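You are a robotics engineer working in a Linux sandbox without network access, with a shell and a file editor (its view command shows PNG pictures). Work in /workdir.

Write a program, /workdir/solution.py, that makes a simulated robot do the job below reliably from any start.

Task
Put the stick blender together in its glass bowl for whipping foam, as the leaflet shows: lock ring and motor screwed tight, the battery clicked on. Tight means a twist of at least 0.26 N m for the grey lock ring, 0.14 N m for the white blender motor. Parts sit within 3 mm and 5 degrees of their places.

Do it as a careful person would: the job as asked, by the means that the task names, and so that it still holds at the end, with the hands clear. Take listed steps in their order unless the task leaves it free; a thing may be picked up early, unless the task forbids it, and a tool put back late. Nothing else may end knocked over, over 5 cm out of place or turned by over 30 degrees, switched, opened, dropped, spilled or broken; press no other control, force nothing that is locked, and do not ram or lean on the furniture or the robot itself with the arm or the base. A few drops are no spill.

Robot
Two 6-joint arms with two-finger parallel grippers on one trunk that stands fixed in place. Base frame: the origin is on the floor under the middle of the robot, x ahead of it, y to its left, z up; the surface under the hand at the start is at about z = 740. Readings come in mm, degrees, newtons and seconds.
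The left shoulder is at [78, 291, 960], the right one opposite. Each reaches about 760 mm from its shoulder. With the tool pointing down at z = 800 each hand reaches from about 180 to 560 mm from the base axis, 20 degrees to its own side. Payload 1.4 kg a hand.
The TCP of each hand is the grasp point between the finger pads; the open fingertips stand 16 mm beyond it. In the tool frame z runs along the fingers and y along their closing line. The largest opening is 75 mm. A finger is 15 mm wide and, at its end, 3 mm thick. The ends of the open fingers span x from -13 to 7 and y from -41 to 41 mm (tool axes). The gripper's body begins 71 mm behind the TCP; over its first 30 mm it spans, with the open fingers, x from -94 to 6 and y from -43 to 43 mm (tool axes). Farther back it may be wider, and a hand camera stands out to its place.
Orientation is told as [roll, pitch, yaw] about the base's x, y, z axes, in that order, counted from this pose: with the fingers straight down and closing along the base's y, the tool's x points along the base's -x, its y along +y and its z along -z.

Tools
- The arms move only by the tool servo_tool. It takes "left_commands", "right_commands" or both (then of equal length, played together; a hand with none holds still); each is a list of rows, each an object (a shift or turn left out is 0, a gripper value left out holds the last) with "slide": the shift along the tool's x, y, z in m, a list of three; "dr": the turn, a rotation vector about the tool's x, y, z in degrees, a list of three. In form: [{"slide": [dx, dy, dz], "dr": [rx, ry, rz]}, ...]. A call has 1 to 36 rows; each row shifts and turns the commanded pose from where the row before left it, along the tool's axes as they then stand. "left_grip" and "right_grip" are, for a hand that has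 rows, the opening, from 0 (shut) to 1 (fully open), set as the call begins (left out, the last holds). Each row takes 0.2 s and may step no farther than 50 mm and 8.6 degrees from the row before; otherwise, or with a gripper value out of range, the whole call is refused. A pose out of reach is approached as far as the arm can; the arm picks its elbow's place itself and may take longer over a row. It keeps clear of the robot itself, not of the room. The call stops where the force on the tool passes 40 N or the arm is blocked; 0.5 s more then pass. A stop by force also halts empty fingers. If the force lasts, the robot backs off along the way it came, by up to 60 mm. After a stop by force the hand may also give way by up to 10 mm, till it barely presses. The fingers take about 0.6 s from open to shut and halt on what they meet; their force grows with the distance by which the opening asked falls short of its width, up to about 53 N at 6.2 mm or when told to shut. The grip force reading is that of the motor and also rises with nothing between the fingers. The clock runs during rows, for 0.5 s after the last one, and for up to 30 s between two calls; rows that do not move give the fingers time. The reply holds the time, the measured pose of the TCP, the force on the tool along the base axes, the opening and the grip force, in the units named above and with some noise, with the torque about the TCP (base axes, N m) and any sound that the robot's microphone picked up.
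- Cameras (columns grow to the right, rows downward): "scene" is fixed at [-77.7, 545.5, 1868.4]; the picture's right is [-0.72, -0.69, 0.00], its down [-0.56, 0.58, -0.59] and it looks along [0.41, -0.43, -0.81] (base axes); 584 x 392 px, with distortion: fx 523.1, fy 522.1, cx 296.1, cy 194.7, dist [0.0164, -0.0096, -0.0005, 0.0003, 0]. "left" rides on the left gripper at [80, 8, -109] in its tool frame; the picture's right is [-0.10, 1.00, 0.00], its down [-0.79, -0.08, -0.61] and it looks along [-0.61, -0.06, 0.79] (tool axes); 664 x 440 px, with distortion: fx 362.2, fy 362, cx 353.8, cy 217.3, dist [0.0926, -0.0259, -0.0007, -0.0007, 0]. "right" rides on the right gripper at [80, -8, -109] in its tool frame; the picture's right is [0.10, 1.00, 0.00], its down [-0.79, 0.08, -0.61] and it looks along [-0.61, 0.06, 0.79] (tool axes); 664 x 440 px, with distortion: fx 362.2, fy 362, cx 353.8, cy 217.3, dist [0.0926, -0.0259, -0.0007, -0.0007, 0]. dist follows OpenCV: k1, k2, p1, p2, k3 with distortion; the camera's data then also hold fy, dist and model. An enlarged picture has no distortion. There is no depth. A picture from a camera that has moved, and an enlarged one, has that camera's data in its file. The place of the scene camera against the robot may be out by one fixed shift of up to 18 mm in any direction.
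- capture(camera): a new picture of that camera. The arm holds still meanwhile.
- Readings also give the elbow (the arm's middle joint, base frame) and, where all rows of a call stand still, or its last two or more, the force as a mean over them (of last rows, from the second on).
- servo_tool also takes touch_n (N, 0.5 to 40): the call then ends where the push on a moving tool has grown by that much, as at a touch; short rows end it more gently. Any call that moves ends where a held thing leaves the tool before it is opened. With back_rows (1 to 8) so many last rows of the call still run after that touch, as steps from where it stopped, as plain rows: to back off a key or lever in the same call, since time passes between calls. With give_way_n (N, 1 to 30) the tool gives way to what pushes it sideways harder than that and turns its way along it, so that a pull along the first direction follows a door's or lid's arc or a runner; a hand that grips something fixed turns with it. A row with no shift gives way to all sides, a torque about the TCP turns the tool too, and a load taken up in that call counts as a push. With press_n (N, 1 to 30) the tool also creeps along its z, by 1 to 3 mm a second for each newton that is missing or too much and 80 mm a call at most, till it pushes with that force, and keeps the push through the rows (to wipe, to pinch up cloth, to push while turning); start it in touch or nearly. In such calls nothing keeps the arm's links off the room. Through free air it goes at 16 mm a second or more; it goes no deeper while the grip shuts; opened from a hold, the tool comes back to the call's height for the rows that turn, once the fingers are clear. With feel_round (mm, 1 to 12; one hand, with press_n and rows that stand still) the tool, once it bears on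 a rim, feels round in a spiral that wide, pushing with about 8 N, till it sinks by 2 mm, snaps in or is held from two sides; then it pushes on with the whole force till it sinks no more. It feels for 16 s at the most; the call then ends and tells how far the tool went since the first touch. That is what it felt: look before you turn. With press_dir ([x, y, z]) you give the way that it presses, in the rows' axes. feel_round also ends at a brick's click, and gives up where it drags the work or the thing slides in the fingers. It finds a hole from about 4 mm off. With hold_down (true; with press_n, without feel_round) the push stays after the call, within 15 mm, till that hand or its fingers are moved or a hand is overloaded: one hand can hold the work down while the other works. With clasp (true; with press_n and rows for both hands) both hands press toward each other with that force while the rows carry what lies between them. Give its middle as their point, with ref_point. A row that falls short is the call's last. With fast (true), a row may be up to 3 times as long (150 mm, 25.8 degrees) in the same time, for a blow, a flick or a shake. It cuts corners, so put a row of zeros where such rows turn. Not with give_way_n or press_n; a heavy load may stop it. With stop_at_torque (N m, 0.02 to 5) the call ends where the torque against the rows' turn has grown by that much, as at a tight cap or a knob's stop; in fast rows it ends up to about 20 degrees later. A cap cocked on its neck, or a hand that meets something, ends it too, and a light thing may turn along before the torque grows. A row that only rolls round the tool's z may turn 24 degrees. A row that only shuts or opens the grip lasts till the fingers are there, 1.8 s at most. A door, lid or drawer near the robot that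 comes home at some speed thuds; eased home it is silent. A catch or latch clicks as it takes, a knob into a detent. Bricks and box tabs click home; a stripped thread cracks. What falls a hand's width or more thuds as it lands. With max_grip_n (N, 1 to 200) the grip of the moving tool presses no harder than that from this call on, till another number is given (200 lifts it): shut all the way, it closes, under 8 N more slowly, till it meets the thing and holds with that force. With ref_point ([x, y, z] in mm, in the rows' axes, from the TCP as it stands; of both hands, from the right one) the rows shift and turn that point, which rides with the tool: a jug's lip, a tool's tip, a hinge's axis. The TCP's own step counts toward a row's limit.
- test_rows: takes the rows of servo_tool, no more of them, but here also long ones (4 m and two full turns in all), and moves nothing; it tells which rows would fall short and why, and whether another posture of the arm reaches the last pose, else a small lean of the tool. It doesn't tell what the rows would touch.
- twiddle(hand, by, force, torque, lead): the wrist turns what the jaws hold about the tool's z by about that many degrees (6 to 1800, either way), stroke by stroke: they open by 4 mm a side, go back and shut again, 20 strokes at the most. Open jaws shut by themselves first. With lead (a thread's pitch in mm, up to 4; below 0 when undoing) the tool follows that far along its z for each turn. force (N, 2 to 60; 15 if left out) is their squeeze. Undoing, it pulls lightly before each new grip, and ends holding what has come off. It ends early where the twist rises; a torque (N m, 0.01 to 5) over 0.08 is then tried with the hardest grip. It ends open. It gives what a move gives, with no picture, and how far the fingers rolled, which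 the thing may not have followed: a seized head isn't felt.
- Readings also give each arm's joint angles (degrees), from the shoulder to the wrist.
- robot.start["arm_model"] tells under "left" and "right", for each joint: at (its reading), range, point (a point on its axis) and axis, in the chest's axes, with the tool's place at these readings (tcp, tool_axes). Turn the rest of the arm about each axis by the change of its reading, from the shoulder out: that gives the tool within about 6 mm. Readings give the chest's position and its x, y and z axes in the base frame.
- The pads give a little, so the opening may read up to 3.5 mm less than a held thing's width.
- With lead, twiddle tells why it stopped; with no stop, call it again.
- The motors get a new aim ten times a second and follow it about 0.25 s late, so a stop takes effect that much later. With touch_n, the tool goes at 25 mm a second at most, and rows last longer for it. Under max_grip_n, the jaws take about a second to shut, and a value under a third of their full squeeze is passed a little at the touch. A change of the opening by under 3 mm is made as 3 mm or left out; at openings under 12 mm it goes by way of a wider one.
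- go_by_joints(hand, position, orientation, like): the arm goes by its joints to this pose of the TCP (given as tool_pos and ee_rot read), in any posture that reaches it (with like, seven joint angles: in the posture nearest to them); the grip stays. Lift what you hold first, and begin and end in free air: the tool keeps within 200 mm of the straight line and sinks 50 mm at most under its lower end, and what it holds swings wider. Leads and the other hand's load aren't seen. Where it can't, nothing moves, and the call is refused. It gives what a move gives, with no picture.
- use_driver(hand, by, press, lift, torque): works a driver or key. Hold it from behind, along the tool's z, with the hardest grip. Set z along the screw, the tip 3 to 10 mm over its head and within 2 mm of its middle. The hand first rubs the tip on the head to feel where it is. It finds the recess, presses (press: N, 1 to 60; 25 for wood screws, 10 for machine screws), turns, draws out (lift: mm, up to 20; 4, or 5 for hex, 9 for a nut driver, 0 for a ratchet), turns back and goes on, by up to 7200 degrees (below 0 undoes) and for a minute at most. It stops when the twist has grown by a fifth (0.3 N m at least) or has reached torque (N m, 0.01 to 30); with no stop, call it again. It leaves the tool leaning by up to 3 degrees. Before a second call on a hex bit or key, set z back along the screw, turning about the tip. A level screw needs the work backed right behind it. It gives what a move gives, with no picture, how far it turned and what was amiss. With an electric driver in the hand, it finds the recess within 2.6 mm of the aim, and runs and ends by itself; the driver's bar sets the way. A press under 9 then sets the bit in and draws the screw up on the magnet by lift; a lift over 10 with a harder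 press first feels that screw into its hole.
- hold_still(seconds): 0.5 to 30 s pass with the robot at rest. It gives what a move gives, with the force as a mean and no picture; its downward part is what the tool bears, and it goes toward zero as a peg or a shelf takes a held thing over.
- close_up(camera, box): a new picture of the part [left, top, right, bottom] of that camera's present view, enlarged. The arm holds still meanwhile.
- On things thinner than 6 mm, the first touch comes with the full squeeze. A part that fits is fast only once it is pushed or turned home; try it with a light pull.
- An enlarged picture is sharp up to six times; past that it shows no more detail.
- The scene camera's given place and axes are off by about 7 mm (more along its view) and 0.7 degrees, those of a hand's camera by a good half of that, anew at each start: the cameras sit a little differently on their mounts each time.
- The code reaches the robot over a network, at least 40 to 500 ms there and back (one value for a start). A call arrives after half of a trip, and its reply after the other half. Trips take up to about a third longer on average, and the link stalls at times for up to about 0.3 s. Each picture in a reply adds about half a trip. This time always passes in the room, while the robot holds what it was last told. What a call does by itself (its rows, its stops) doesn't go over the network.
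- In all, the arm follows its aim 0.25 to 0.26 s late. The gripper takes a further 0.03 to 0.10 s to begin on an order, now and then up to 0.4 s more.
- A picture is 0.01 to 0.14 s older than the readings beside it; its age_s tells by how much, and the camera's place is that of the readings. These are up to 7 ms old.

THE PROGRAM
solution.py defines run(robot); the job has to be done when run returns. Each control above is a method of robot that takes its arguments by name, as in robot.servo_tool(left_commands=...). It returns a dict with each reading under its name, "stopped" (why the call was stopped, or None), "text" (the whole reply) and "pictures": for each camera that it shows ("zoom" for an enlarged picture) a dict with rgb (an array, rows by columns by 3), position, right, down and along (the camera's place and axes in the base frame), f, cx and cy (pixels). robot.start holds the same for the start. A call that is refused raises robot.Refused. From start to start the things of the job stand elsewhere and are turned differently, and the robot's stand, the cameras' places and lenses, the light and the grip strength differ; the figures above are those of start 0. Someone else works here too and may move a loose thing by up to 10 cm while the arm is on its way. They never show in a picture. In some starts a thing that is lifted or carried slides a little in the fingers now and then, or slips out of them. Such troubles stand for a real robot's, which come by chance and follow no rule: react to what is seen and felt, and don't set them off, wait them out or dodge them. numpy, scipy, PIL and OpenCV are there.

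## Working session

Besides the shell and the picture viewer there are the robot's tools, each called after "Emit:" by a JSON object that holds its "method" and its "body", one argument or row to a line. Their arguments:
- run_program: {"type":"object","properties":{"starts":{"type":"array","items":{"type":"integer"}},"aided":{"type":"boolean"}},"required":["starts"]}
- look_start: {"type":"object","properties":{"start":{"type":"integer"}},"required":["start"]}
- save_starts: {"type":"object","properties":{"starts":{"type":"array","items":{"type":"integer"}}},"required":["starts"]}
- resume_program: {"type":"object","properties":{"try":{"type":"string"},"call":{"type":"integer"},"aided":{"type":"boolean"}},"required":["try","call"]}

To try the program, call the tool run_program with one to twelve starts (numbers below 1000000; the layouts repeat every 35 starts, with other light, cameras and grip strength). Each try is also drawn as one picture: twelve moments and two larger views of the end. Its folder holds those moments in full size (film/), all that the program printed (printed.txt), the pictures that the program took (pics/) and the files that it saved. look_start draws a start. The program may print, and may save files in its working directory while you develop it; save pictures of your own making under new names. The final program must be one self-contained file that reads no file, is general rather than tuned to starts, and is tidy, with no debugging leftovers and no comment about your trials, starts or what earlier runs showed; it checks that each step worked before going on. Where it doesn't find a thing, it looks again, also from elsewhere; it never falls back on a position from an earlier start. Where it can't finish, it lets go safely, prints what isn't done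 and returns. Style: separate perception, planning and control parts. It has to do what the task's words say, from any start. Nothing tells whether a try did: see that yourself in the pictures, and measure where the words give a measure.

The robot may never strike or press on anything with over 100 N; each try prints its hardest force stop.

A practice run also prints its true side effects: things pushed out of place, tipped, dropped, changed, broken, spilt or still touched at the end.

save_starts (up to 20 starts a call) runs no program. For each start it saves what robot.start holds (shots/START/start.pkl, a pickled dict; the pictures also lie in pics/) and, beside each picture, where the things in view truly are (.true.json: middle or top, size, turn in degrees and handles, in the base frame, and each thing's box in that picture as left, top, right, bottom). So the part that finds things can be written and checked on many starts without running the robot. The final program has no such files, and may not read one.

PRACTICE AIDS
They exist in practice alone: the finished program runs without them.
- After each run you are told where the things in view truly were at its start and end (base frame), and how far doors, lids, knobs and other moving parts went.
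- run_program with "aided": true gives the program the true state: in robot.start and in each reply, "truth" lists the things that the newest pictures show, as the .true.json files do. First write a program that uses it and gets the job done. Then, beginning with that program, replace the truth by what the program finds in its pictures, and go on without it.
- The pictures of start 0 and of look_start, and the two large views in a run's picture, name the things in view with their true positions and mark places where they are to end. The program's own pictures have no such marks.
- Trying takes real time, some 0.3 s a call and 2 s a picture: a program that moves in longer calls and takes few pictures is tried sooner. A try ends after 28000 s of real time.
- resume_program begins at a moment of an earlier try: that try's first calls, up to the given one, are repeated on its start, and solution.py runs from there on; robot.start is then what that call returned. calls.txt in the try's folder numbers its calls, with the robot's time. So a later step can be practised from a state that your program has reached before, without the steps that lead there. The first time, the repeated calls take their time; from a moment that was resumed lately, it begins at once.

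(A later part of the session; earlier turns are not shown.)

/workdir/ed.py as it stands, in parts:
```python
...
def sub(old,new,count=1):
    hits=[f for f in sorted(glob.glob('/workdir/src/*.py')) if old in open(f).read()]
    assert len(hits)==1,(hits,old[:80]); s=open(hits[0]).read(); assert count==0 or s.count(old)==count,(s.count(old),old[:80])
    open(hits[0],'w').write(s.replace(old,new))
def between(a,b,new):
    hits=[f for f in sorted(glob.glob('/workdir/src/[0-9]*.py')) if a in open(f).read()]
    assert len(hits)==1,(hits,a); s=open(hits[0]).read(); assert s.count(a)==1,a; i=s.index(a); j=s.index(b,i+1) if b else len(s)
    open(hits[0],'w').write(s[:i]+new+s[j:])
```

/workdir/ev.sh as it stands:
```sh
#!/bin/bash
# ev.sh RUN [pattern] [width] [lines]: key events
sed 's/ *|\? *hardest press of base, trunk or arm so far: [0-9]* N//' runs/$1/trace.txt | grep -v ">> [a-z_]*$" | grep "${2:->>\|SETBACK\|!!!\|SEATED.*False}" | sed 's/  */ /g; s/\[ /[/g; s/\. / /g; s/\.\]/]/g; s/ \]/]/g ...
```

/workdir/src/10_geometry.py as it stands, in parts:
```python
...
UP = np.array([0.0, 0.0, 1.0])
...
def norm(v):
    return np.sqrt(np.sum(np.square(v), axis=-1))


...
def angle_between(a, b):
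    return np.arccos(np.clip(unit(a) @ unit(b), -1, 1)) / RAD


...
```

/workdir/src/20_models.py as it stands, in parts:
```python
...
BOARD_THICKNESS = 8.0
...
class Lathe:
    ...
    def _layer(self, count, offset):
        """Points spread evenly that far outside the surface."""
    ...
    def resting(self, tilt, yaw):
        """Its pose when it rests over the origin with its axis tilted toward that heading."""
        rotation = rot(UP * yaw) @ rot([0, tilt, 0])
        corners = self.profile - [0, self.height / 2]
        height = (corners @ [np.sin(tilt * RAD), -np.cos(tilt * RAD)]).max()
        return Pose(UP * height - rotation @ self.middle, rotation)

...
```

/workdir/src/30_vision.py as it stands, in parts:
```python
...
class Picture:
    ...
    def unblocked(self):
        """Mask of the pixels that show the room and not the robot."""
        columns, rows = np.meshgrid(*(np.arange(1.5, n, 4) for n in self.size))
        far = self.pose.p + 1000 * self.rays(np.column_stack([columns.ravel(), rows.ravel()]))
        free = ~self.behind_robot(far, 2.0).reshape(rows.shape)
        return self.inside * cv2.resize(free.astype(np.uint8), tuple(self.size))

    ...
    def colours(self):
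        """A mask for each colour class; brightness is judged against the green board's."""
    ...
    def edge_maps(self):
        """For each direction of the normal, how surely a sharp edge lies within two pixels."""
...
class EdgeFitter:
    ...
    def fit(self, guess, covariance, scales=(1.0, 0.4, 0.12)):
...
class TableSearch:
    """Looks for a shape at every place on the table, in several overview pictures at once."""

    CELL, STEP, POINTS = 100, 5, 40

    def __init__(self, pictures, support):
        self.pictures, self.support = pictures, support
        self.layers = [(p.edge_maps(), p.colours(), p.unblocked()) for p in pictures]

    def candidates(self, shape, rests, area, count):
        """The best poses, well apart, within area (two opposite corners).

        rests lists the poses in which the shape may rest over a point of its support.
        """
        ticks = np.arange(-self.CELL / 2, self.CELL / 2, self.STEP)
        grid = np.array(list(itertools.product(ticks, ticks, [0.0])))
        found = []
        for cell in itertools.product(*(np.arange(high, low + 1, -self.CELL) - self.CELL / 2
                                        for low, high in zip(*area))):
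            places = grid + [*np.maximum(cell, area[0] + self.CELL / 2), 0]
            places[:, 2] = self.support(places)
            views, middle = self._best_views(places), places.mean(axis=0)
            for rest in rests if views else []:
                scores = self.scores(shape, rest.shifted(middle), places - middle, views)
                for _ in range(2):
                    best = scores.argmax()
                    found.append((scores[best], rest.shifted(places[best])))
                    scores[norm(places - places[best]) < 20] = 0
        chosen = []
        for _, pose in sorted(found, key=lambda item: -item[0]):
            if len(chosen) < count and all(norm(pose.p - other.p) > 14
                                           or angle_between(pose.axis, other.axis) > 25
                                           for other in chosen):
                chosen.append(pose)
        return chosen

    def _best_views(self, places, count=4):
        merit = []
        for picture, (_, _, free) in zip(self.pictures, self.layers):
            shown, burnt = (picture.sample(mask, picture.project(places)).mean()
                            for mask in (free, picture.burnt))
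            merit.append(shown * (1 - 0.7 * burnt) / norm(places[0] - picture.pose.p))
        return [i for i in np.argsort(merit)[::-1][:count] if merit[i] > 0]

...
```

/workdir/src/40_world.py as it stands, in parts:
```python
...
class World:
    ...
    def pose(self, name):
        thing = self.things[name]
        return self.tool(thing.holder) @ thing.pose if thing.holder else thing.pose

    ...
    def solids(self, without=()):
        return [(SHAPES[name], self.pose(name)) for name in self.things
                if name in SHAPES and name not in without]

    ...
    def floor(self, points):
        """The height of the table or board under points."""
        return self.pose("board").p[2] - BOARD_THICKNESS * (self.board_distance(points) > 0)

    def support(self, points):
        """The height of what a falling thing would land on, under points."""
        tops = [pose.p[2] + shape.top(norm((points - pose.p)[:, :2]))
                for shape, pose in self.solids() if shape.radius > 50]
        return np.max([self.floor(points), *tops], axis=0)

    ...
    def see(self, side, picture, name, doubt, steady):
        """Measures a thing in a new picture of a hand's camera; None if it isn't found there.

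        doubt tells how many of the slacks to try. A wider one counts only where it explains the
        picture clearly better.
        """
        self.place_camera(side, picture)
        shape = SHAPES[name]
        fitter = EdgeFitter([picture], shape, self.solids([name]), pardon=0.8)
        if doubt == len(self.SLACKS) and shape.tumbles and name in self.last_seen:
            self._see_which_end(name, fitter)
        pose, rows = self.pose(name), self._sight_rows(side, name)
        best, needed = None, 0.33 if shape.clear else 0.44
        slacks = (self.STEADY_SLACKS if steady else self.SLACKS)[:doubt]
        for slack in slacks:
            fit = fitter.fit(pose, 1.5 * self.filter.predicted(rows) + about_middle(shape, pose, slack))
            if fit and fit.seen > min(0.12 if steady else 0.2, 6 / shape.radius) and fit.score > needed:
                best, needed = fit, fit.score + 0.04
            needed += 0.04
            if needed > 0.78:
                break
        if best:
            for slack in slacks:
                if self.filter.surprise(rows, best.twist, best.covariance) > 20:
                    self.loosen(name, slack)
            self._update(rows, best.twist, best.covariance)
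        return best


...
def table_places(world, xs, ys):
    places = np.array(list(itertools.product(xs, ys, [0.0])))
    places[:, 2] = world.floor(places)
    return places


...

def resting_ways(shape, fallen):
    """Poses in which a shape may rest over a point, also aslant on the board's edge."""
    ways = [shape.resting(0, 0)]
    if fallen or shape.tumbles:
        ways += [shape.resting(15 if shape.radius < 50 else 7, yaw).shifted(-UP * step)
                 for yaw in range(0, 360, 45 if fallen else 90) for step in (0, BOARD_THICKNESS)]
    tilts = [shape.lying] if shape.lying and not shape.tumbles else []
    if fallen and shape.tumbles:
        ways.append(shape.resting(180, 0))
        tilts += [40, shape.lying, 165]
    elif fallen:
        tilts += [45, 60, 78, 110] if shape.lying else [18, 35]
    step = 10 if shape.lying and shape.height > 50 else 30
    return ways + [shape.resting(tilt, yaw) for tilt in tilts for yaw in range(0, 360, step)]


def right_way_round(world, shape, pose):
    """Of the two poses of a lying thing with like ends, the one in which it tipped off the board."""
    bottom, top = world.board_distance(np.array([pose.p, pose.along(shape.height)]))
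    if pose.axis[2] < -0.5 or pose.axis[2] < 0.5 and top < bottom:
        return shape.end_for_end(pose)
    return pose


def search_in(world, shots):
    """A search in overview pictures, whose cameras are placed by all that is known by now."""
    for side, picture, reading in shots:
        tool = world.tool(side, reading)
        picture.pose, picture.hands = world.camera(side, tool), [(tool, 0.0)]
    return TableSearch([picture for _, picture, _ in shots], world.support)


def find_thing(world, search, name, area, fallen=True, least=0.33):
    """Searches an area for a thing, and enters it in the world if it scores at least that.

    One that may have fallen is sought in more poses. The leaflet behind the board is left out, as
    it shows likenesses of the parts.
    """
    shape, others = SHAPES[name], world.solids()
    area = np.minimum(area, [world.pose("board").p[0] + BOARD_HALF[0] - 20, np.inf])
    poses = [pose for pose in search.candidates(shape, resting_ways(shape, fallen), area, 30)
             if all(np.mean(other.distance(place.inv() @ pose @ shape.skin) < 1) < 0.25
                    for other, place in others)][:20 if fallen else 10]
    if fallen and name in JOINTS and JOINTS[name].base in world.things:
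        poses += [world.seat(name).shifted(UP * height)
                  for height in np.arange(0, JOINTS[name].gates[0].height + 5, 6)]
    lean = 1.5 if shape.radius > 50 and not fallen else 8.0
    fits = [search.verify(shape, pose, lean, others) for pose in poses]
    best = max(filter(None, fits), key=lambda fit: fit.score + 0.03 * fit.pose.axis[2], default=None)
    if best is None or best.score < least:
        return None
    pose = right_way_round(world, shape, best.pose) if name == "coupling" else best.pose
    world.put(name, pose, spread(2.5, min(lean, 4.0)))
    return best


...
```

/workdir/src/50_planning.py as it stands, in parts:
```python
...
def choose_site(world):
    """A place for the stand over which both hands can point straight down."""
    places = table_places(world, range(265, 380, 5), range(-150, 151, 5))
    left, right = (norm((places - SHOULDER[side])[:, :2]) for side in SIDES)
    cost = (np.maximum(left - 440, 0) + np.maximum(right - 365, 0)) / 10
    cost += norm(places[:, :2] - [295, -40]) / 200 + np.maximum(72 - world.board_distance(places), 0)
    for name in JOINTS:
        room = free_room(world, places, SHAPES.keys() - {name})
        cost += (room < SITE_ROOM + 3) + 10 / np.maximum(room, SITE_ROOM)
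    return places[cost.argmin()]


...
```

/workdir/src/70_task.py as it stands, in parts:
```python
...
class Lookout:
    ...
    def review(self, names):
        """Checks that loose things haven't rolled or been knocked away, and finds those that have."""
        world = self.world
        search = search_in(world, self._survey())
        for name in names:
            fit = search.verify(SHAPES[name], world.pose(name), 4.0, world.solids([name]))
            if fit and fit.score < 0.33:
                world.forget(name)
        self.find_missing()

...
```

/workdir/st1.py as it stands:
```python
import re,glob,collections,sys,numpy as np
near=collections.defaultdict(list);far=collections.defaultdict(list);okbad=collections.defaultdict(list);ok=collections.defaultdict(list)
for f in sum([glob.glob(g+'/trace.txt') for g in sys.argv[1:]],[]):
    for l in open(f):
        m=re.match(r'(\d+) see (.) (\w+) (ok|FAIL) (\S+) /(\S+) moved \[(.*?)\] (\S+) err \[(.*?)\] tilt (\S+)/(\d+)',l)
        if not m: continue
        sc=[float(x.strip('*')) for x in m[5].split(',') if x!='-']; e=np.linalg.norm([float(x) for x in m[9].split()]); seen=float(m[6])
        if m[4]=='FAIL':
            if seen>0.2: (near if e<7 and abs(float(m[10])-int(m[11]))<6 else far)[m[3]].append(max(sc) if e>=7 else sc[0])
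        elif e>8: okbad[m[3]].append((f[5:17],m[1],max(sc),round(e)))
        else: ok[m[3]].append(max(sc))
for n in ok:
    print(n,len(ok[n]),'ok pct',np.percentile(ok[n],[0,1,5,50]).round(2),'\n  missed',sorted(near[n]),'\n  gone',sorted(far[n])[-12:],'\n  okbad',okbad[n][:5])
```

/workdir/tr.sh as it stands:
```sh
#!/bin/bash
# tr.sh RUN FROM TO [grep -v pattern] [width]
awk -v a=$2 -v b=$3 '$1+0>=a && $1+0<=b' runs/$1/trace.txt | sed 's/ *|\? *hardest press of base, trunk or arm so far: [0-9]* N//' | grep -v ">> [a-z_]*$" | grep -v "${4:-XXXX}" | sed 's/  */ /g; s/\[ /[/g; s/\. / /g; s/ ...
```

```bash
cd /workdir; cat src/20_models.py
```

```text
# ======================================================================================
# Models: the robot
# ======================================================================================

SIDES = {"left": 1, "right": -1}
OTHER = {"left": "right", "right": "left"}
SHOULDER = {side: np.array([60.0, 300.0 * sign, 960.0]) for side, sign in SIDES.items()}
POINTING_DOWN = np.diag([-1.0, 1.0, -1.0])
POINTING_AHEAD = np.array([[0.0, 0.0, 1.0], [0.0, 1.0, 0.0], [-1.0, 0.0, 0.0]])
JOINT_AXES = np.eye(3)[[2, 1, 1, 1, 2, 0]]
JOINT_ZERO = np.array([0, 0, 90, 0, 0, 0])
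JOINT_RANGE = np.array([[-148, 148], [-88, 118], [22, 175], [-88, 88], [-88, 88], [-118, 118]])
LINKS = np.array([[20, 0, 0], [0, 0, 264], [245, 0, 60], [74, 0, 0], [0, 0, 0], [166.3, 0, -44]])
HOME_JOINTS = np.array([0.0, 15.0, 90.0, 75.0, 0.0, 0.0])
FULL_OPENING = 75.0
BEAM_FRONT, BEAM_TOP = 152.0, 870.0
BASE_SPHERES = np.array([[*(SHOULDER[side] - UP * depth), 57] for side in SIDES for depth in (0, 35, 70)])

# A finger in the tool frame, y counted outward from its pad: corners of three cross-sections,
# and the edges that its own camera sees against the background.
FINGER_SECTIONS = np.array([
    [[6, 0, 16], [6, 2.8, 16], [-5.5, 0, 16], [-5.5, 2.8, 16]],
    [[6, 0.3, -12], [6, 7.6, -12], [-30, 0.7, -12], [-30, 7.6, -12]],
    [[6.5, 3, -52], [6.5, 24, -52], [-70, 3, -52], [-70, 24, -52]]])
FINGER_EDGES = np.array([
    [[5.88, 3.13, 14], [6.08, 7.56, -11.6]], [[6.08, 7.56, -11.6], [6.29, 21.78, -46]],
    [[-7.09, -0.21, 14], [-33.32, 0.88, -16]], [[-5, 0.05, 16], [3, 0.05, 16]],
    [[5.83, 1, 15.78], [6.07, 2.2, 15.91]]])


def on_finger(points, sign, opening):
    """Finger points in the tool frame, for the finger on that side of the opening."""
    return (points + [0, opening / 2, 0]) * [1, sign, 1]


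def box_corners(*ranges):
    return np.array(list(itertools.product(*ranges)), float)


FINGER_HULLS = [Convex(FINGER_SECTIONS[:2].reshape(-1, 3)),
                Convex(FINGER_SECTIONS[1:].reshape(-1, 3)),
                Convex(box_corners((-97, 7), (0, 25), (-63, -48)))]
PALM_HULLS = [Convex(box_corners((-94, 7), (-44, 44), (-100, -58))),
              Convex(box_corners((-76, -12), (-32, 32), (-200, -100)))]
BEAM = Convex(box_corners((-150, BEAM_FRONT), (-420, 420), (740, BEAM_TOP)))


def hand_hides(points, eye, opening, margin):
    """Which points the gripper hides from an eye, all in the tool frame."""
    hidden = np.any([hull.hides(points, eye, margin) for hull in PALM_HULLS], axis=0)
    for sign, hull in itertools.product((1, -1), FINGER_HULLS):
        mirror, pad = [1, sign, 1], [0, opening / 2, 0]
        hidden |= hull.hides(points * mirror - pad, eye * mirror - pad, margin)
    return hidden


# Spheres (x, y, z, radius) in the tool frame that stand for the hand in tests of clearance.
FINGER_POINTS = np.array([
    (x, y, z) for z, back, thick, count in (
        (16, -6, 2.8, 3), (10, -11, 3.8, 3), (3, -17, 5, 4), (-4, -23, 6.3, 4), (-12, -30, 7.6, 5),
        (-22, -40, 12, 5), (-33, -52, 16, 5), (-44, -68, 21, 6), (-56, -97, 24, 7))
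    for x in np.linspace(6, back, count) for y in (0, thick)])
HAND_SPHERES = np.array([(x, y, -72, 12) for x in np.linspace(-84, -3, 5) for y in (-42, -21, 0, 21, 42)]
                        + [(-44, 0, z, 40) for z in (-105, -135, -165, -195)]
                        + [(80, 0, -112, 24), (50, 0, -120, 18), (20, 0, -125, 18)])


def hand_spheres(tool, opening):
    fingers = np.vstack([on_finger(FINGER_POINTS, sign, opening) for sign in (1, -1)])
    spheres = np.vstack([np.pad(fingers, ((0, 0), (0, 1))), HAND_SPHERES])
    return np.column_stack([tool @ spheres[:, :3], spheres[:, 3]])


def link_spheres(side, joints):
    """Spheres along the arm, and over the wrist's motor, which stands out along its axis."""
    _, points, axes = forward(side, joints)
    corners = [*points[1:5], points[4] + 68 * axes[4]]
    centres = np.vstack([np.linspace(a, b, int(norm(b - a) / 35) + 2)
                         for a, b in zip(corners, corners[1:])])
    return np.column_stack([centres, np.full(len(centres), 42.0)])


def forward(side, joints):
    """The tool's pose, and a point on each joint's axis with that axis."""
    point, rotation, points, axes = SHOULDER[side], np.eye(3), [], []
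    for axis, link, angle in zip(JOINT_AXES, LINKS, joints - JOINT_ZERO):
        points.append(point)
        axes.append(rotation @ axis)
        rotation = rotation @ rot(axis * angle)
        point = point + rotation @ link
    return Pose(point, rotation @ POINTING_AHEAD), np.array(points), np.array(axes)


def inverse(side, tool):
    """Joint angles for a tool pose; beyond reach the elbow comes out as stretched."""
    wrist = tool @ [-44, 0, -166.3] - SHOULDER[side]
    yaw = heading(wrist)
    m = rot(-UP * yaw) @ tool.R @ POINTING_AHEAD.T
    pitch = np.arctan2(-m[2, 0], m[0, 0])
    bend, roll = np.arcsin(np.clip(m[1, 0], -1, 1)), np.arctan2(-m[1, 2], m[1, 1])
    out = norm(wrist[:2]) - LINKS[0, 0] - LINKS[3, 0] * np.cos(pitch)
    up = wrist[2] + LINKS[3, 0] * np.sin(pitch)
    upper, fore = norm(LINKS[1:3])
    knee = np.arccos(np.clip((out**2 + up**2 - upper**2 - fore**2) / (2 * upper * fore), -1, 1))
    shoulder = np.arctan2(out, up) - np.arctan2(fore * np.sin(knee), upper + fore * np.cos(knee))
    elbow = knee + np.arctan2(LINKS[2, 2], LINKS[2, 0])
    nod = pitch - shoulder - elbow + np.pi / 2
    return np.array([yaw * RAD, shoulder, elbow, nod, bend, roll]) / RAD


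def joint_margin(joints):
    """Degrees left to the nearest end of a joint's useful range."""
    return min((joints - JOINT_RANGE[:, 0]).min(), (JOINT_RANGE[:, 1] - joints).min())


def jacobian(side, joints):
    """The tool's twist per degree of each joint (as columns)."""
    tool, points, axes = forward(side, joints)
    return np.hstack([np.cross(axes, tool.p - points) * RAD, axes]).T


HOME_MOTION = jacobian("left", HOME_JOINTS)
HOME_PLACE = {side: forward(side, HOME_JOINTS)[0].p for side in SIDES}


def error_basis(side, joints):
    """Twists by which the true tool departs from its reading, one column per cause.

    The causes are offsets of the joints, sag of the two wrist joints, a constant twist and a
    tilt of the arm's base.
    """
    tool, points, axes = forward(side, joints)
    motion = jacobian(side, joints)
    offsets = motion.copy()
    offsets[:3] -= HOME_MOTION[:3]
    palm = points[4] + 75 * tool.axis
    moments = [0.0074 * (palm - points[3]) + 0.0081 * (points[4] - points[3]),
               0.0074 * (palm - points[4])]
    sag = motion[:, 3:5] * np.sum(np.cross(moments, -UP) * axes[3:5], axis=1)
    tilt = lever(tool.p - HOME_PLACE[side])[:, 3:5]
    return np.hstack([offsets, sag, np.eye(6), tilt])


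ERROR_MEAN = np.array([0, 0, 0, 0, 0, 0, 0.35, 0.35, 0, 0, 0, 0, 0, 0, 0, -0.7])
ERROR_DEVIATION = np.array([0.7, 0.9, 0.9, 2.8, 1.2, 1.5, 0.25, 0.25, 2.5, 2.5, 2.5,
                            0.3, 0.5, 0.3, 0.4, 0.6])


def facing_out(side, point, tilt, roll=0.0):
    """A tool pose at a point, tilted from straight down away from the arm's shoulder."""
    outward = rot(UP * heading(point - SHOULDER[side])) @ rot([0, -tilt, 0])
    return Pose(point, outward @ POINTING_DOWN @ rot(UP * roll))


# ======================================================================================
# Models: the things
# ======================================================================================

TABLE_TOP = 740.0
CLUTTER_TOP = 850.0
BOARD_TO_WALL = 680.0
BOARD_HALF = np.array([145.0, 300.0])
BOARD_THICKNESS = 8.0


class Wire:
    """A shape that shows straight edges."""

    blur = 0.1
    colour = None
    radius = 25.0
    middle = np.zeros(3)

    def __init__(self, segments):
        self.segments = segments

    def visible_segments(self, eye):
        return self.segments

    def outline(self, eye, step):
        """Points on the edges that an eye sees, and the edges' directions there."""
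        points, tangents = [], []
        for start, end in self.visible_segments(eye):
            count = max(3, int(norm(end - start) / step))
            points.append(np.linspace(start, end, count + 2)[1:-1])
            tangents.append(np.tile(unit(end - start), (count, 1)))
        return np.vstack(points), np.vstack(tangents)


class Board(Wire):
    """The parts board, with its origin in the middle of its top."""

    blur = 0.5
    radius = 200.0

    def __init__(self):
        corners = np.array([[-1, -1, 0], [1, -1, 0], [1, 1, 0], [-1, 1, 0]]) * [*BOARD_HALF, 0]
        super().__init__(np.stack([corners, np.roll(corners, -1, axis=0)], axis=1))

    def visible_segments(self, eye):
        for start, end in self.segments:
            side_seen = (eye - start) @ np.cross(end - start, UP) > 0
            drop = UP * (BOARD_THICKNESS - 1 if side_seen else 0.7)
            yield start - drop, end - drop


class Lathe:
    """A solid of revolution about z, with its origin in the middle of its underside.

    profile: corners (radius, height), counter-clockwise round the material
    colour: the colour class that it shows, None for glass
    weight: in N
    lying: tilt of its axis when it lies on its side
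    clear: whether its own far edges show through it
    blur: how far its true edges may lie from the profile's
    """

    def __init__(self, profile, colour, weight, lying=None, clear=False, blur=0.12):
        self.profile = np.array(profile, float)
        self.colour, self.weight, self.lying = colour, weight, lying
        self.clear, self.blur = clear, blur
        self.radius, self.height = self.profile.max(axis=0)
        self.middle = UP * self.height / 2
        self.tumbles = bool(self.height < 2 * self.radius < 100)
        self.sides = np.diff(self.profile, axis=0)
        self.normals = unit(self.sides[:, ::-1] * [1, -1])
        self.skin, self.flesh = self._layer(160, 0.2), self._layer(160, -2.0)

    def _layer(self, count, offset):
        """Points spread evenly that far outside the surface."""
        radii = self.profile[:-1, 0] + self.sides[:, 0] / 2
        area = np.concatenate([[0], np.cumsum(radii * norm(self.sides))])
        place = np.interp((np.arange(count) + 0.5) / count * area[-1], area, np.arange(len(area)))
        side = place.astype(int)
        r, z = (self.profile[side] + self.sides[side] * (place - side)[:, None]
                + offset * self.normals[side]).T
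        turn = np.arange(count) * 137.5 * RAD
        return np.column_stack([r * np.cos(turn), r * np.sin(turn), z])

    def distance(self, points):
        """Distance of points from the surface, negative inside."""
        flat = np.column_stack([norm(points[:, :2]), points[:, 2]])[:, None] - self.profile[:-1]
        share = np.sum(flat * self.sides, axis=2) / np.sum(self.sides**2, axis=1)
        gap = norm(flat - np.clip(share, 0, 1)[..., None] * self.sides).min(axis=1)
        level = flat[..., 1] / (self.sides[:, 1] + 1e-9)
        crossings = (level >= 0) & (level < 1) & (level * self.sides[:, 0] > flat[..., 0])
        return np.where(crossings.sum(axis=1) % 2, -gap, gap)

    def top(self, radii):
        """The height of its upper surface at some distances from the axis."""
        share = (radii[:, None] - self.profile[:-1, 0]) / (self.sides[:, 0] + 1e-9)
        heights = self.profile[:-1, 1] + share * self.sides[:, 1]
        return np.where((share >= 0) & (share <= 1), heights, -np.inf).max(axis=1)

    def resting(self, tilt, yaw):
        """Its pose when it rests over the origin with its axis tilted toward that heading."""
        rotation = rot(UP * yaw) @ rot([0, tilt, 0])
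        corners = self.profile - [0, self.height / 2]
        height = (corners @ [np.sin(tilt * RAD), -np.cos(tilt * RAD)]).max()
        return Pose(UP * height - rotation @ self.middle, rotation)

    def end_for_end(self, pose):
        return pose @ Pose(UP * self.height, rot([0, 180, 0]))

    def hides(self, points, eye):
        """Which points it hides from an eye: each sight line is cut with each cone of it."""
        sight = eye - points
        rise = np.where(abs(self.sides[:, 1]) < 0.01, 0.01, self.sides[:, 1])
        above = points[:, 2:] - self.profile[:-1, 1]
        radius = self.profile[:-1, 0] + self.sides[:, 0] / rise * above
        growth = self.sides[:, 0] / rise * sight[:, 2:]
        a = np.sum(sight[:, :2] ** 2, axis=1)[:, None] - growth**2
        b = np.sum(sight[:, :2] * points[:, :2], axis=1)[:, None] - radius * growth
        c = np.sum(points[:, :2] ** 2, axis=1)[:, None] - radius**2
        square = b * b - a * c
        t = (np.multiply.outer([-1, 1], np.sqrt(np.maximum(square, 0))) - b) / (a + 1e-12)
        share = (above + t * sight[:, 2:]) / rise
        return ((square > 0) & (t > 0) & (t < 1) & (share >= 0) & (share <= 1)).any(axis=(0, 2))

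    def _rims(self, out, up, step):
        """Rows (turn, radius, height, normal, 0) on the corners that show as edges."""
        for (r, z), before, after in zip(self.profile[1:], self.normals, self.normals[1:]):
            turn = np.linspace(0, 2 * np.pi, max(12, int(2 * np.pi * r / step)), endpoint=False)
            first, second = (n[0] * (out * np.cos(turn) - r) + n[1] * (up - z) > 0
                             for n in (before, after))
            turn = turn[first | second if before @ after < 0.87 else first ^ second]
            yield np.column_stack([turn, np.tile([r, z, *unit(before + after), 0], (len(turn), 1))])

    def _flanks(self, out, up, step):
        """Rows (turn, radius, height, normal, 1) where the sight lines graze the outside."""
        for corner, side, normal in zip(self.profile, self.sides, self.normals):
            if normal[0] < 1e-3:
                continue
            cosine = (corner[0] - normal[1] * (up - corner[1]) / normal[0]) / out
            count = round(norm(side) / step * out / np.hypot(out, up - corner[1]))
            if abs(cosine) < 1 and count:
                places = corner + np.outer((np.arange(count) + 0.5) / count, side)
                for sign in (1, -1):
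                    yield np.column_stack([np.full(count, sign * np.arccos(cosine)), places,
                                           np.tile([*normal, 1], (count, 1))])

    def outline(self, eye, step):
        """Points on the edges that an eye sees, and the edges' directions there."""
        view = norm(eye[:2]) + 1e-6, eye[2], step
        turn, r, z, n_r, n_z, flank = np.vstack([*self._rims(*view), *self._flanks(*view)]).T[..., None]
        turn = turn + heading(eye) * RAD
        outward = np.hstack([np.cos(turn), np.sin(turn), 0 * turn])
        points = r * outward + z * UP
        tangents = np.where(flank > 0, n_r * UP - n_z * outward, outward[:, [1, 0, 2]] * [-1, 1, 0])
        seen = self.clear | ~self.hides(points + 0.15 * (n_r * outward + n_z * UP), eye)
        return points[seen], tangents[seen]


def about_middle(shape, pose, covariance):
    """A covariance that is given about a shape's middle, restated about its origin."""
    arm = lever(-pose.R @ shape.middle)
    return arm @ covariance @ arm.T


SHAPES = {
    "stand": Lathe([(0, 0), (62.8, 0), (62.8, 15.6), (46, 15.6), (46, 8.3), (0, 8.3)], "dark", 4.5),
    "bowl": Lathe([(0, 0), (42, 0), (42, 6), (58.4, 16.7), (71, 32.5), (79, 53), (83.4, 72.4),
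                   (80.5, 72.4), (76, 53), (68, 34), (56, 19), (38, 7), (30, 5), (0, 5)],
                  None, 3.5, blur=0.5),
    "foot": Lathe([(0, 20), (27, 6), (27, 0), (29, 0), (29, 10), (27.5, 17), (23.6, 23.7),
                   (18.5, 29.2), (12.5, 33), (12.3, 38), (17, 62), (17, 118.5), (14, 118.5),
                   (14, 131.5), (8.4, 131.5), (8.4, 120), (0, 120)], "light", 1.0, 96.5),
    "lid": Lathe([(22, 7), (22, 6.5), (76, 6.5), (76, 0), (78.5, 0), (78.5, 6.5), (86.8, 6.5),
                  (86.8, 9.5), (24.9, 9.5), (24.9, 27.5), (22, 27.5), (22, 7)],
                 "light", 1.0, clear=True, blur=0.2),
    "bush": Lathe([(17.4, 1), (17.4, 0), (21.3, 0), (21.3, 14), (24.5, 14), (24.5, 18),
                   (17.4, 18), (17.4, 1)], "teal", 0.1, 77),
    "ring": Lathe([(17.7, 17.5), (17.7, 16.5), (25.6, 16.5), (25.6, 0), (29.6, 0), (29.6, 18.3),
                   (28.4, 19.8), (17.7, 19.8), (17.7, 17.5)], "plain", 0.2, 90),
    "coupling": Lathe([(0, 0), (7, 0), (8, 1), (8, 23), (7, 24), (0, 24)], "dark", 0.1, 90),
    "motor": Lathe([(0, 12), (14.5, 12), (14.5, 0), (21, 0), (24.3, 14), (24, 55), (23.2, 85),
                    (23.5, 100), (15, 100), (15, 107.5), (0, 107.5)], "light", 2.0, 91),
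    "battery": Lathe([(0, 8), (15.2, 8), (15.2, 1.2), (16.4, 0), (23.5, 0), (23.5, 40.3),
                      (12, 41.9), (0, 42.1)], "teal", 1.0, 90),
}


@dataclass(frozen=True)
class Gate:
    """A narrow place on a part's way down.

    guide: the part that it passes there
    height: how high over its seat it is then
    play: how far off the middle it may be
    """
    guide: str
    height: float
    play: float


@dataclass(frozen=True)
class Thread:
    """A screw thread.

    proud: how high over its seat the part rests before it is turned
    turn: how far it turns from there
    twist: the torque that counts as tight
    push: the push under which the parts below resist well over that torque without turning along
    """
    proud: float
    turn: float
    twist: float
    push: float


@dataclass(frozen=True)
class Joint:
    """How a part goes on.

    base, height: the part over whose underside its seat lies, and how high
    witness: the part beside which it is best seen there
    stop: the height over the seat down to which the hand takes it
    snaps: whether it has to be pressed home from there
    """
    base: str
    height: float
    witness: str
    gates: tuple
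    stop: float = 0.0
    thread: Thread = None
    snaps: bool = False


JOINTS = {
    "bowl": Joint("stand", 8.0, "stand", (Gate("stand", 7.5, 1.2),)),
    "foot": Joint("bowl", 5.0, "bowl", (Gate("bowl", 67, 20), Gate("bowl", 1, 0.7))),
    "lid": Joint("bowl", 66.0, "foot", (Gate("foot", 64, 3.0), Gate("bowl", 6.5, 1.0))),
    "bush": Joint("lid", 13.8, "lid", (Gate("foot", 56.5, 2.0), Gate("foot", 43.5, 0.6),
                                       Gate("lid", 14, 0.8)), stop=7.0),
    "ring": Joint("foot", 77.0, "foot", (Gate("foot", 54.5, 8.0), Gate("foot", 38, 2.0),
                                         Gate("foot", 25, 0.7), Gate("foot", 16, 0.8)),
                  stop=8.0, thread=Thread(8.0, 740, 0.26, 17)),
    "coupling": Joint("foot", 120.0, "foot", (Gate("foot", 11.5, 0.6),), stop=4.5),
    "motor": Joint("foot", 118.5, "ring", (Gate("foot", 25.5, 4.0), Gate("foot", 13, 0.6)),
                   stop=5.0, thread=Thread(5.0, 370, 0.14, 28)),
    "battery": Joint("motor", 100.0, "motor", (Gate("motor", 7.5, 0.6),), stop=5.0, snaps=True),
}
```

```bash
cd /workdir && ./ev.sh 033_start83 '>>\|SETBACK\|SWEEP\|DROP\|FIND lid\|FIND batt' 170 34 | tail -28; echo; ./ev.sh 033_start72 '>>.*\(stop\|reach\)\|SETBACK\|SWEEP\|FIND coup\|plan coup' 150 30
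```

```text
112 SETBACK the stand slipped out of the hand
244 DROP lid [615.5 -234.2 895.5]
245 >> heard: thud
246 SETBACK the lid slipped out of the hand
262 FIND lid 0.49 [616.1 -232.8 761.3] tilt 0 true [616, -231, 762] 0 4s
300 >> stopped in row 1 (right hand): the held thing left the tool
300 SETBACK the lid slipped out of the hand
315 FIND lid 0.55 [617.9 -231 761.5] tilt 1 true [618, -230, 762] 0 3s
358 >> stopped in row 5 (right hand): the held thing left the tool
358 SETBACK the lid slipped out of the hand
362 >> stopped in row 3 (right hand): the force on the tool passed its limit at 40 N (the readings are from after the stop)
362 SETBACK the right hand was stopped
380 FIND lid 0.46 [620.2 -231 762.5] tilt 1 true [620, -229, 762] 0 4s
461 DROP bush [330.6 -1.3 924.4]
462 >> heard: thud
463 SETBACK the bush slipped out of the hand
570 DROP ring [491.5 249.1 898.1]
571 >> heard: thud
572 SETBACK the ring slipped out of the hand
767 DROP coupling [409.7 -136.3 961.4]
768 >> heard: thud, thud
769 SETBACK the coupling slipped out of the hand
896 DROP motor [363 -48.5 977]
898 SETBACK the motor slipped out of the hand
1039 DROP battery [402.1 -151.7 1032.8]
1040 >> heard: thud
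1041 >> heard: thud, thud, thud, thud
1041 SETBACK the battery slipped out of the hand

38 FIND coupling 0.56 [473.4 -248.5 758.4] tilt 2 true [472, -250, 760] 0 4s
52 SETBACK the foot slipped out of the hand
150 SETBACK the stand slipped out of the hand
301 SETBACK the lid slipped out of the hand
396 SETBACK the bush slipped out of the hand
498 SETBACK the ring slipped out of the hand
693 plan coupling right 12 0 merit 26.9 [4 48 84 46 -2 44] to [298.5 -38.5 877] 1.8s
707 SETBACK the coupling slipped out of the hand
724 FIND coupling None true [323, -53, 862] 0 4s
768 FIND coupling 0.50 [153.1 -365.7 751.1] tilt 65 true [323, -53, 862] 0 !!! 36s
804 FIND coupling None true [323, -53, 862] 0 3s
846 FIND coupling 0.51 [181.3 -54.9 750.7] tilt 70 true [323, -53, 862] 0 !!! 27s
846 plan coupling None 0.8s
846 plan coupling right 12 0 merit 26.9 [-7 28 123 29 0 -7] to [298.5 -38.5 877] 1.6s
846 plan coupling left 12 12 merit 25.9 [4 19 137 13 -1 4] to [298.5 -38.5 877] 1.7s
846 plan coupling left 12 12 merit 25.9 [23 23 130 16 -5 23] to [298.5 -38.5 877] 1.6s
846 plan coupling left 12 12 merit 25.9 [3 35 110 23 -1 3] to [298.5 -38.5 877] 1.6s
846 plan coupling right 12 0 merit 26.9 [-8 45 92 43 0 -8] to [298.5 -38.5 877] 1.7s
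846 plan coupling right 12 0 merit 26.9 [-22 21 136 24 0 -52] to [298.5 -38.5 877] 1.6s
846 plan coupling left 12 12 merit 25.9 [-14 11 148 16 11 -64] to [298.5 -38.5 877] 2.0s
846 plan coupling right 12 0 merit 26.9 [-22 39 104 37 0 -22] to [298.5 -38.5 877] 1.7s
846 plan coupling left 12 12 merit 25.9 [-14 27 124 18 3 -14] to [298.5 -38.5 877] 2.0s
846 plan coupling left 12 12 merit 25.9 [-11 42 95 32 2 -11] to [298.5 -38.5 877] 1.8s
846 plan coupling None 0.8s
846 plan coupling None 0.8s
846 plan coupling None 0.8s
846 plan coupling None 0.8s
846 plan coupling None 0.9s
846 plan coupling None 0.8s
846 plan coupling None 0.8s
```

```bash
cd /workdir && ./tr.sh 033_start83 284 301 'REVIEW\|travel' 135 | tail -16; echo; ./tr.sh 033_start83 343 364 'REVIEW' 135 | tail -16; grep -h "FIND coup" runs/033_start72/trace.txt | tail -2 | cut -c1-100
```

```text
289 see r foot ok 0.63,0.63,0.63 /0.95 moved [0 0 0] 0.0 err [-2.3 0.1 -1] tilt 0.1/0
289 see r bowl ok 0.75 /0.78 moved [0 0 0] 0.0 err [-1.6 0 -1.5] tilt 0.1/0
290 SEATED foot True [0.9 0 0.1] true [1 -1 34] 0
290 STEP mount_lid
290 plan lid right 12.5 -12 merit 22.4 [15 77 29 70 -11 -106] to [285.4 -40 813.3] 1.1s
293 see r lid ok 0.61,0.60,0.61,0.61 /0.77 moved [1.7 -0.7 0.7] 0.2 err [1.9 -2.4 -0.1] tilt 0.3/0
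294 r take.move 4 [615 -230 798] miss [-1.4 0.3 -2.9 0.1 0.2 -0.1] F [3 0 0] Mz -0.03 w 72.0
295 see r lid ok 0.59,0.59 /0.74 moved [0.2 -0.8 0] 0.0 err [2.1 -3.3 -1.1] tilt 0.0/0
296 r reach.move 1 [616 -232 792] miss [-0.4 0.1 -0.3 0.1 0.1 -0.1] F [-1 0 0] Mz -0.01 w 72.0
297 r reach.move 3 [617 -233 777] miss [0.2 0.1 0.3 0.1 -0.1 -0.1] F [-1 0 1] Mz -0.02 w 72.0
298 r take.grip 1 [617 -233 775] miss [-0.2 -0.2 -1.4 0 0.1 0] F [-1 1 2] Mz -0.11 w 49.0
299 r lift.move 3 [619 -233 791] miss [2.1 0.4 1.9 0 -0.5 0.3] F [1 1 0] Mz -0.18 w 50.4
300 >> servo_tool stopped in row 1 (right hand): the held thing left the tool; the commanded pose is now the measured one
300 SETBACK the lid slipped out of the hand
300 r lift.move 5 [620 -234 798] miss [0 0 0 0 0 0] F [2 0 1] Mz -0.02 w 0.0
300 STEP recover

353 r settle.peck 4 [620 -233 775] miss [0.1 -1.6 -1.7 -0.2 0 0.1] F [4 2 2] Mz 0.01 w 72.0
354 r settle.peck 4 [624 -229 781] miss [4.2 2.4 4.6 0.1 -1.1 0.4] F [0 -1 1] Mz 0.00 w 72.0
355 r settle.peck 4 [619 -231 777] miss [-0.6 0.5 0 -0.2 0 0.3] F [-3 -1 1] Mz -0.01 w 72.0
356 r take.grip 1 [620 -231 775] miss [0.6 0.3 -1.9 -0.3 -0.5 0.3] F [2 0 2] Mz -0.03 w 49.0
357 r lift.move 3 [619 -232 788] miss [-0.7 -0.3 -0.9 -0.4 -0.2 0.4] F [0 -1 -2] Mz -0.03 w 49.0
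358 >> servo_tool stopped in row 5 (right hand): the held thing left the tool; the commanded pose is now the measured one
358 SETBACK the lid slipped out of the hand
358 r lift.move 5 [621 -230 828] miss [0 0 0 0 0 0] F [2 0 -0] Mz -0.03 w 0.0
358 STEP recover
360 r withdraw.relax 1 [621 -230 829] miss [0.6 -0.1 0.7 0 -0.2 0] F [-4 0 -1] Mz 0.00 w 0.0
361 r rise.move 2 [628 -228 843] miss [7 1.6 0 0.4 -1.6 -0] F [-4 -2 -0] Mz 0.03 w 0.0
362 >> servo_tool stopped in row 3 (right hand): the force on the tool passed its limit at 40 N (the readings are from after the stop);
362 SETBACK the right hand was stopped
362 r park.travel 40 [621 -241 832] miss [0 0 0 0 0 0] F [3 0 -1] Mz 0.00 w 0.0
362 STEP recover
364 r withdraw.relax 1 [621 -242 830] miss [-0.1 -0.2 -2 0 0.1 0.3] F [2 0 -1] Mz 0.04 w 0.0
862 FIND coupling None true [323.0, -53.0, 862.0] 0  3s
905 FIND coupling 0.52 [322.9 -52.1 858.6] tilt 4 true [323.0, -53.0, 862.0] 0  32s
```

```bash
cd /workdir && cat ed.py && cp -r src src_bak6 && python3 - <<'E'
from ed import *
between('    CELL, STEP, POINTS = 100, 5, 40', '            for rest in rests if views else []:', '''    POINTS = 40

    def __init__(self, pictures):
        self.pictures = pictures
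        self.layers = [(p.edge_maps(), p.colours(), p.unblocked()) for p in pictures]

    def candidates(self, shape, trials, count):
        """The best poses, well apart.

        Each trial is some places that lie close together, and the poses to be tried over them.
        """
        found = []
        for places, rests in trials:
            views, middle = self._best_views(places), places.mean(axis=0)
''')
E
grep -n "def candidates" -A22 src/30_vision.py
```

```text
import glob
def sub(old,new,count=1):
    hits=[f for f in sorted(glob.glob('/workdir/src/*.py')) if old in open(f).read()]
    assert len(hits)==1,(hits,old[:80]); s=open(hits[0]).read(); assert count==0 or s.count(old)==count,(s.count(old),old[:80])
    open(hits[0],'w').write(s.replace(old,new))
def between(a,b,new):
    hits=[f for f in sorted(glob.glob('/workdir/src/[0-9]*.py')) if a in open(f).read()]
    assert len(hits)==1,(hits,a); s=open(hits[0]).read(); assert s.count(a)==1,a; i=s.index(a); j=s.index(b,i+1) if b else len(s)
    open(hits[0],'w').write(s[:i]+new+s[j:])
264:    def candidates(self, shape, trials, count):
265-        """The best poses, well apart.
266-
267-        Each trial is some places that lie close together, and the poses to be tried over them.
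268-        """
269-        found = []
270-        for places, rests in trials:
271-            views, middle = self._best_views(places), places.mean(axis=0)
272-            for rest in rests if views else []:
273-                scores = self.scores(shape, rest.shifted(middle), places - middle, views)
274-                for _ in range(2):
275-                    best = scores.argmax()
276-                    found.append((scores[best], rest.shifted(places[best])))
277-                    scores[norm(places - places[best]) < 20] = 0
278-        chosen = []
279-        for _, pose in sorted(found, key=lambda item: -item[0]):
280-            if len(chosen) < count and all(norm(pose.p - other.p) > 14
281-                                           or angle_between(pose.axis, other.axis) > 25
282-                                           for other in chosen):
283-                chosen.append(pose)
284-        return chosen
285-
286-    def _best_views(self, places, count=4):
```

```bash
cd /workdir && python3 - <<'E'
from ed import *
sub('''                for shape, pose in self.solids() if shape.radius > 50]''','''                for shape, pose in self.solids() if angle_between(pose.axis, UP) < 8]''')
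sub('''    return TableSearch([picture for _, picture, _ in shots], world.support)''','''    return TableSearch([picture for _, picture, _ in shots])''')
sub('''def resting_ways(shape, fallen):''','''SEARCH_CELL, SEARCH_STEP = 100, 5


def level_grid(xs, ys):
    return np.array(list(itertools.product(xs, ys, [0.0])))


def search_cells(area):
    """Yields the places of a fine grid over an area (two opposite corners), cell by cell."""
    ticks = np.arange(0, SEARCH_CELL, SEARCH_STEP)
    for corner in level_grid(*(np.arange(high, low + 1, -SEARCH_CELL) for low, high in zip(*area))):
        yield level_grid(ticks, ticks) + [*np.maximum(corner[:2] - SEARCH_CELL, area[0]), 0]


def resting_ways(shape, fallen):''')
sub('''    places = np.array(list(itertools.product(xs, ys, [0.0])))
    places[:, 2] = world.floor(places)''','''    places = level_grid(xs, ys)
    places[:, 2] = world.floor(places)''')
sub('''def right_way_round(world, shape, pose):''','''def perches(world, shape, cell):
    """Yields the places and poses in which a wide thing that falls over a cell leans on others.

    These are the ones from which no small turn lets its middle sink.
    """
    step = SEARCH_STEP / 2
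    reach, size = int(norm([shape.radius, shape.height / 2]) / step) + 1, int(SEARCH_CELL / step)
    ticks = np.arange(-reach, size + reach) * step
    relief = world.support(cell[0] + level_grid(ticks, ticks)).reshape(len(ticks), -1)
    if np.ptp(relief) < BOARD_THICKNESS + 2:
        return
    under = sliding_window_view(ndimage.maximum_filter(np.float32(relief), 3), (size, size))
    tilts, yaws, skin = range(0, 68, 4), range(0, 360, 10), shape.layer(1200, 0)
    rests, lifts = [shape.resting(tilt, yaw) for tilt in tilts for yaw in yaws], []
    for points in (np.float32(rest @ skin) for rest in rests):
        rows, columns = np.rint(points[:, :2] / step).astype(int).T + reach
        lifts.append((under[rows, columns, ::2, ::2] - points[:, 2:, None]).max(axis=0).ravel())
    heights = np.array(lifts) + [(rest @ shape.middle)[2:] for rest in rests]
    heights = heights.reshape(len(tilts), len(yaws), -1)
    stable = heights < ndimage.minimum_filter(heights, (3, 3, 1), mode="wrap") + 1
    stable[[0, -1]] = False
    for rest, lift, keep in zip(rests, lifts, stable.reshape(len(rests), -1)):
        if keep.any():
            yield cell[keep] + np.outer(lift[keep], UP), [rest]


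def search_trials(world, shape, area, fallen):
    """Yields places in an area, with the poses in which a shape may rest over them."""
    rests = resting_ways(shape, fallen)
    for cell in search_cells(area):
        yield cell + np.outer(world.support(cell), UP), rests
        if fallen and shape.is_wide:
            yield from perches(world, shape, cell)


def right_way_round(world, shape, pose):''')
sub('search.candidates(shape, resting_ways(shape, fallen), area, 30)','search.candidates(shape, search_trials(world, shape, area, fallen), 30)')
sub('15 if shape.radius < 50 else 7','7 if shape.is_wide else 15')
sub('lean = 1.5 if shape.radius > 50 and not fallen','lean = 1.5 if shape.is_wide and not fallen')
sub('''        self.tumbles = bool(self.height < 2 * self.radius < 100)
''','''        self.is_wide = bool(self.radius > 50)
        self.tumbles = bool(self.height < 2 * self.radius) and not self.is_wide
''')
sub('_layer(','layer(',0)
# faint edges
sub('''    blur: how far its true edges may lie from the profile's
    """

    def __init__(self, profile, colour, weight, lying=None, clear=False, blur=0.12):''','''    blur: how far its true edges may lie from the profile's
    shown: the least share of its outline that a close picture shows as edges
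    """

    def __init__(self, profile, colour, weight, lying=None, clear=False, blur=0.12, shown=0.44):''')
sub('self.clear, self.blur = clear, blur','self.clear, self.blur, self.shown = clear, blur, shown')
sub('''"light", 1.0, 96.5),''','''"light", 1.0, 96.5, shown=0.38),''')
sub('clear=True, blur=0.2),','clear=True, blur=0.2, shown=0.33),')
sub('best, needed = None, 0.33 if shape.clear else 0.44','best, needed = None, shape.shown')
sub('if fit and fit.score < 0.33:','if fit and fit.score < 0.3:')
sub('''    return places[cost.argmin()]
''','''    cost -= 0.5 * (norm(places - world.pose("stand").p) < 6)
    return places[cost.argmin()]
''')
E
head -30 src/10_geometry.py; cat t_surv.py | head -40; cat ld.py; ls runs/033_start73/find* runs/033_start72/find*coup*
```

```text
"""Assembles the foam whipper of the leaflet with two arms and their hand cameras.

The file has five parts: geometry, models of the robot and the things, perception, planning and
control. Lengths are in mm, angles in degrees, forces in N and torques in N m.
"""
import contextlib
import copy
import itertools
from collections import Counter
from dataclasses import dataclass, replace

import cv2
import numpy as np
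from scipy.spatial import ConvexHull
from scipy.spatial.distance import cdist
from scipy.spatial.transform import Rotation

# ======================================================================================
# Geometry
# ======================================================================================

RAD = np.pi / 180
UP = np.array([0.0, 0.0, 1.0])
LEVEL = np.array([1.0, 1.0, 0.0])


def norm(v):
    return np.sqrt(np.sum(np.square(v), axis=-1))


# t_surv.py [find] RUN... : replays surveys offline
from ld import *
import os,time
def survey(run):
    st=pickle.load(open(R(run)+'/start.pkl','rb')); w=World(st); shots=[]; truth={}
    for t in st.get('truth',[]):
        for x in list(SHAPES)+['board']:
            if t['name'].replace(' pack','').endswith(x): truth[x]=t
    for i,f in enumerate(sorted(glob.glob(R(run)+'/o/0[0-3]*.pkl'))[:14]):
        c=int(f[-7:-4]); d=raw(run,c); truth={**d['truth'],**truth}; w.note_reply(d['reply']); p=Picture(d); p.call=c; p.truth=d['truth']; s=d['side']
        if i<4: g=w.see_fingers(s,p)
        else: shots.append((s,p,w.reading[s]))
    w.find_board(shots)
    return w,shots,truth
if __name__=='__main__':
  find=sys.argv[1]=='find'
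  for run in sys.argv[1+find:]:
    run=os.path.basename(run); w,shots,truth=survey(run)
    b=w.pose('board'); print(run[-7:],(b.p-truth['board']['centre']).round() if 'board' in truth else '',end=' ')
    if find:
        t0=time.time(); s=search_in(w,shots)
        for n in Lookout.SEARCH_ORDER:
            f=solution._find_thing(w,s,n,Lookout.TABLE_AREA)
            e=norm(w.middle(n)-truth[n]['centre']) if f else 0
            print(n[:3]+('%02.0f:%.0f'%(f.score*100,e)+'!!'*int(e>12) if f else 'NONE'),end=' ')
    print(flush=True)
import sys,glob,pickle
import solution; from solution import *
solution.say=lambda *a: None
def R(n): return 'runs/'+n
def log(n): return unpickle(R(n)+'/log.pkl')
def state(n,c): return unpickle(glob.glob(R(n)+'/state_%03d*'%c)[0])[2]
def raw(n,c):
    d=pickle.load(open(R(n)+'/o/%03d.pkl'%c,'rb')); d['rgb']=cv2.imdecode(d['rgb'],1); return d
def pic(n,c): return Picture(raw(n,c))
runs/033_start72/find_724_coupling.pkl
runs/033_start72/find_768_coupling.pkl
runs/033_start72/find_804_coupling.pkl
runs/033_start72/find_846_coupling.pkl
runs/033_start72/find_862_coupling.pkl
runs/033_start72/find_905_coupling.pkl
runs/033_start73/find_038_stand.pkl
runs/033_start73/find_070_foot.pkl
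runs/033_start73/find_166_stand.pkl
runs/033_start73/find_219_stand.pkl
runs/033_start73/find_291_stand.pkl
runs/033_start73/find_442_lid.pkl
runs/033_start73/find_484_lid.pkl
runs/033_start73/find_520_lid.pkl
runs/033_start73/find_562_lid.pkl
runs/033_start73/find_574_lid.pkl
runs/033_start73/find_616_lid.pkl
runs/033_start73/find_626_lid.pkl
runs/033_start73/find_664_lid.pkl
runs/033_start73/find_706_lid.pkl
runs/033_start73/find_718_lid.pkl
runs/033_start73/find_760_lid.pkl
runs/033_start73/find_772_lid.pkl
runs/033_start73/find_814_lid.pkl
runs/033_start73/find_856_foot.pkl
```

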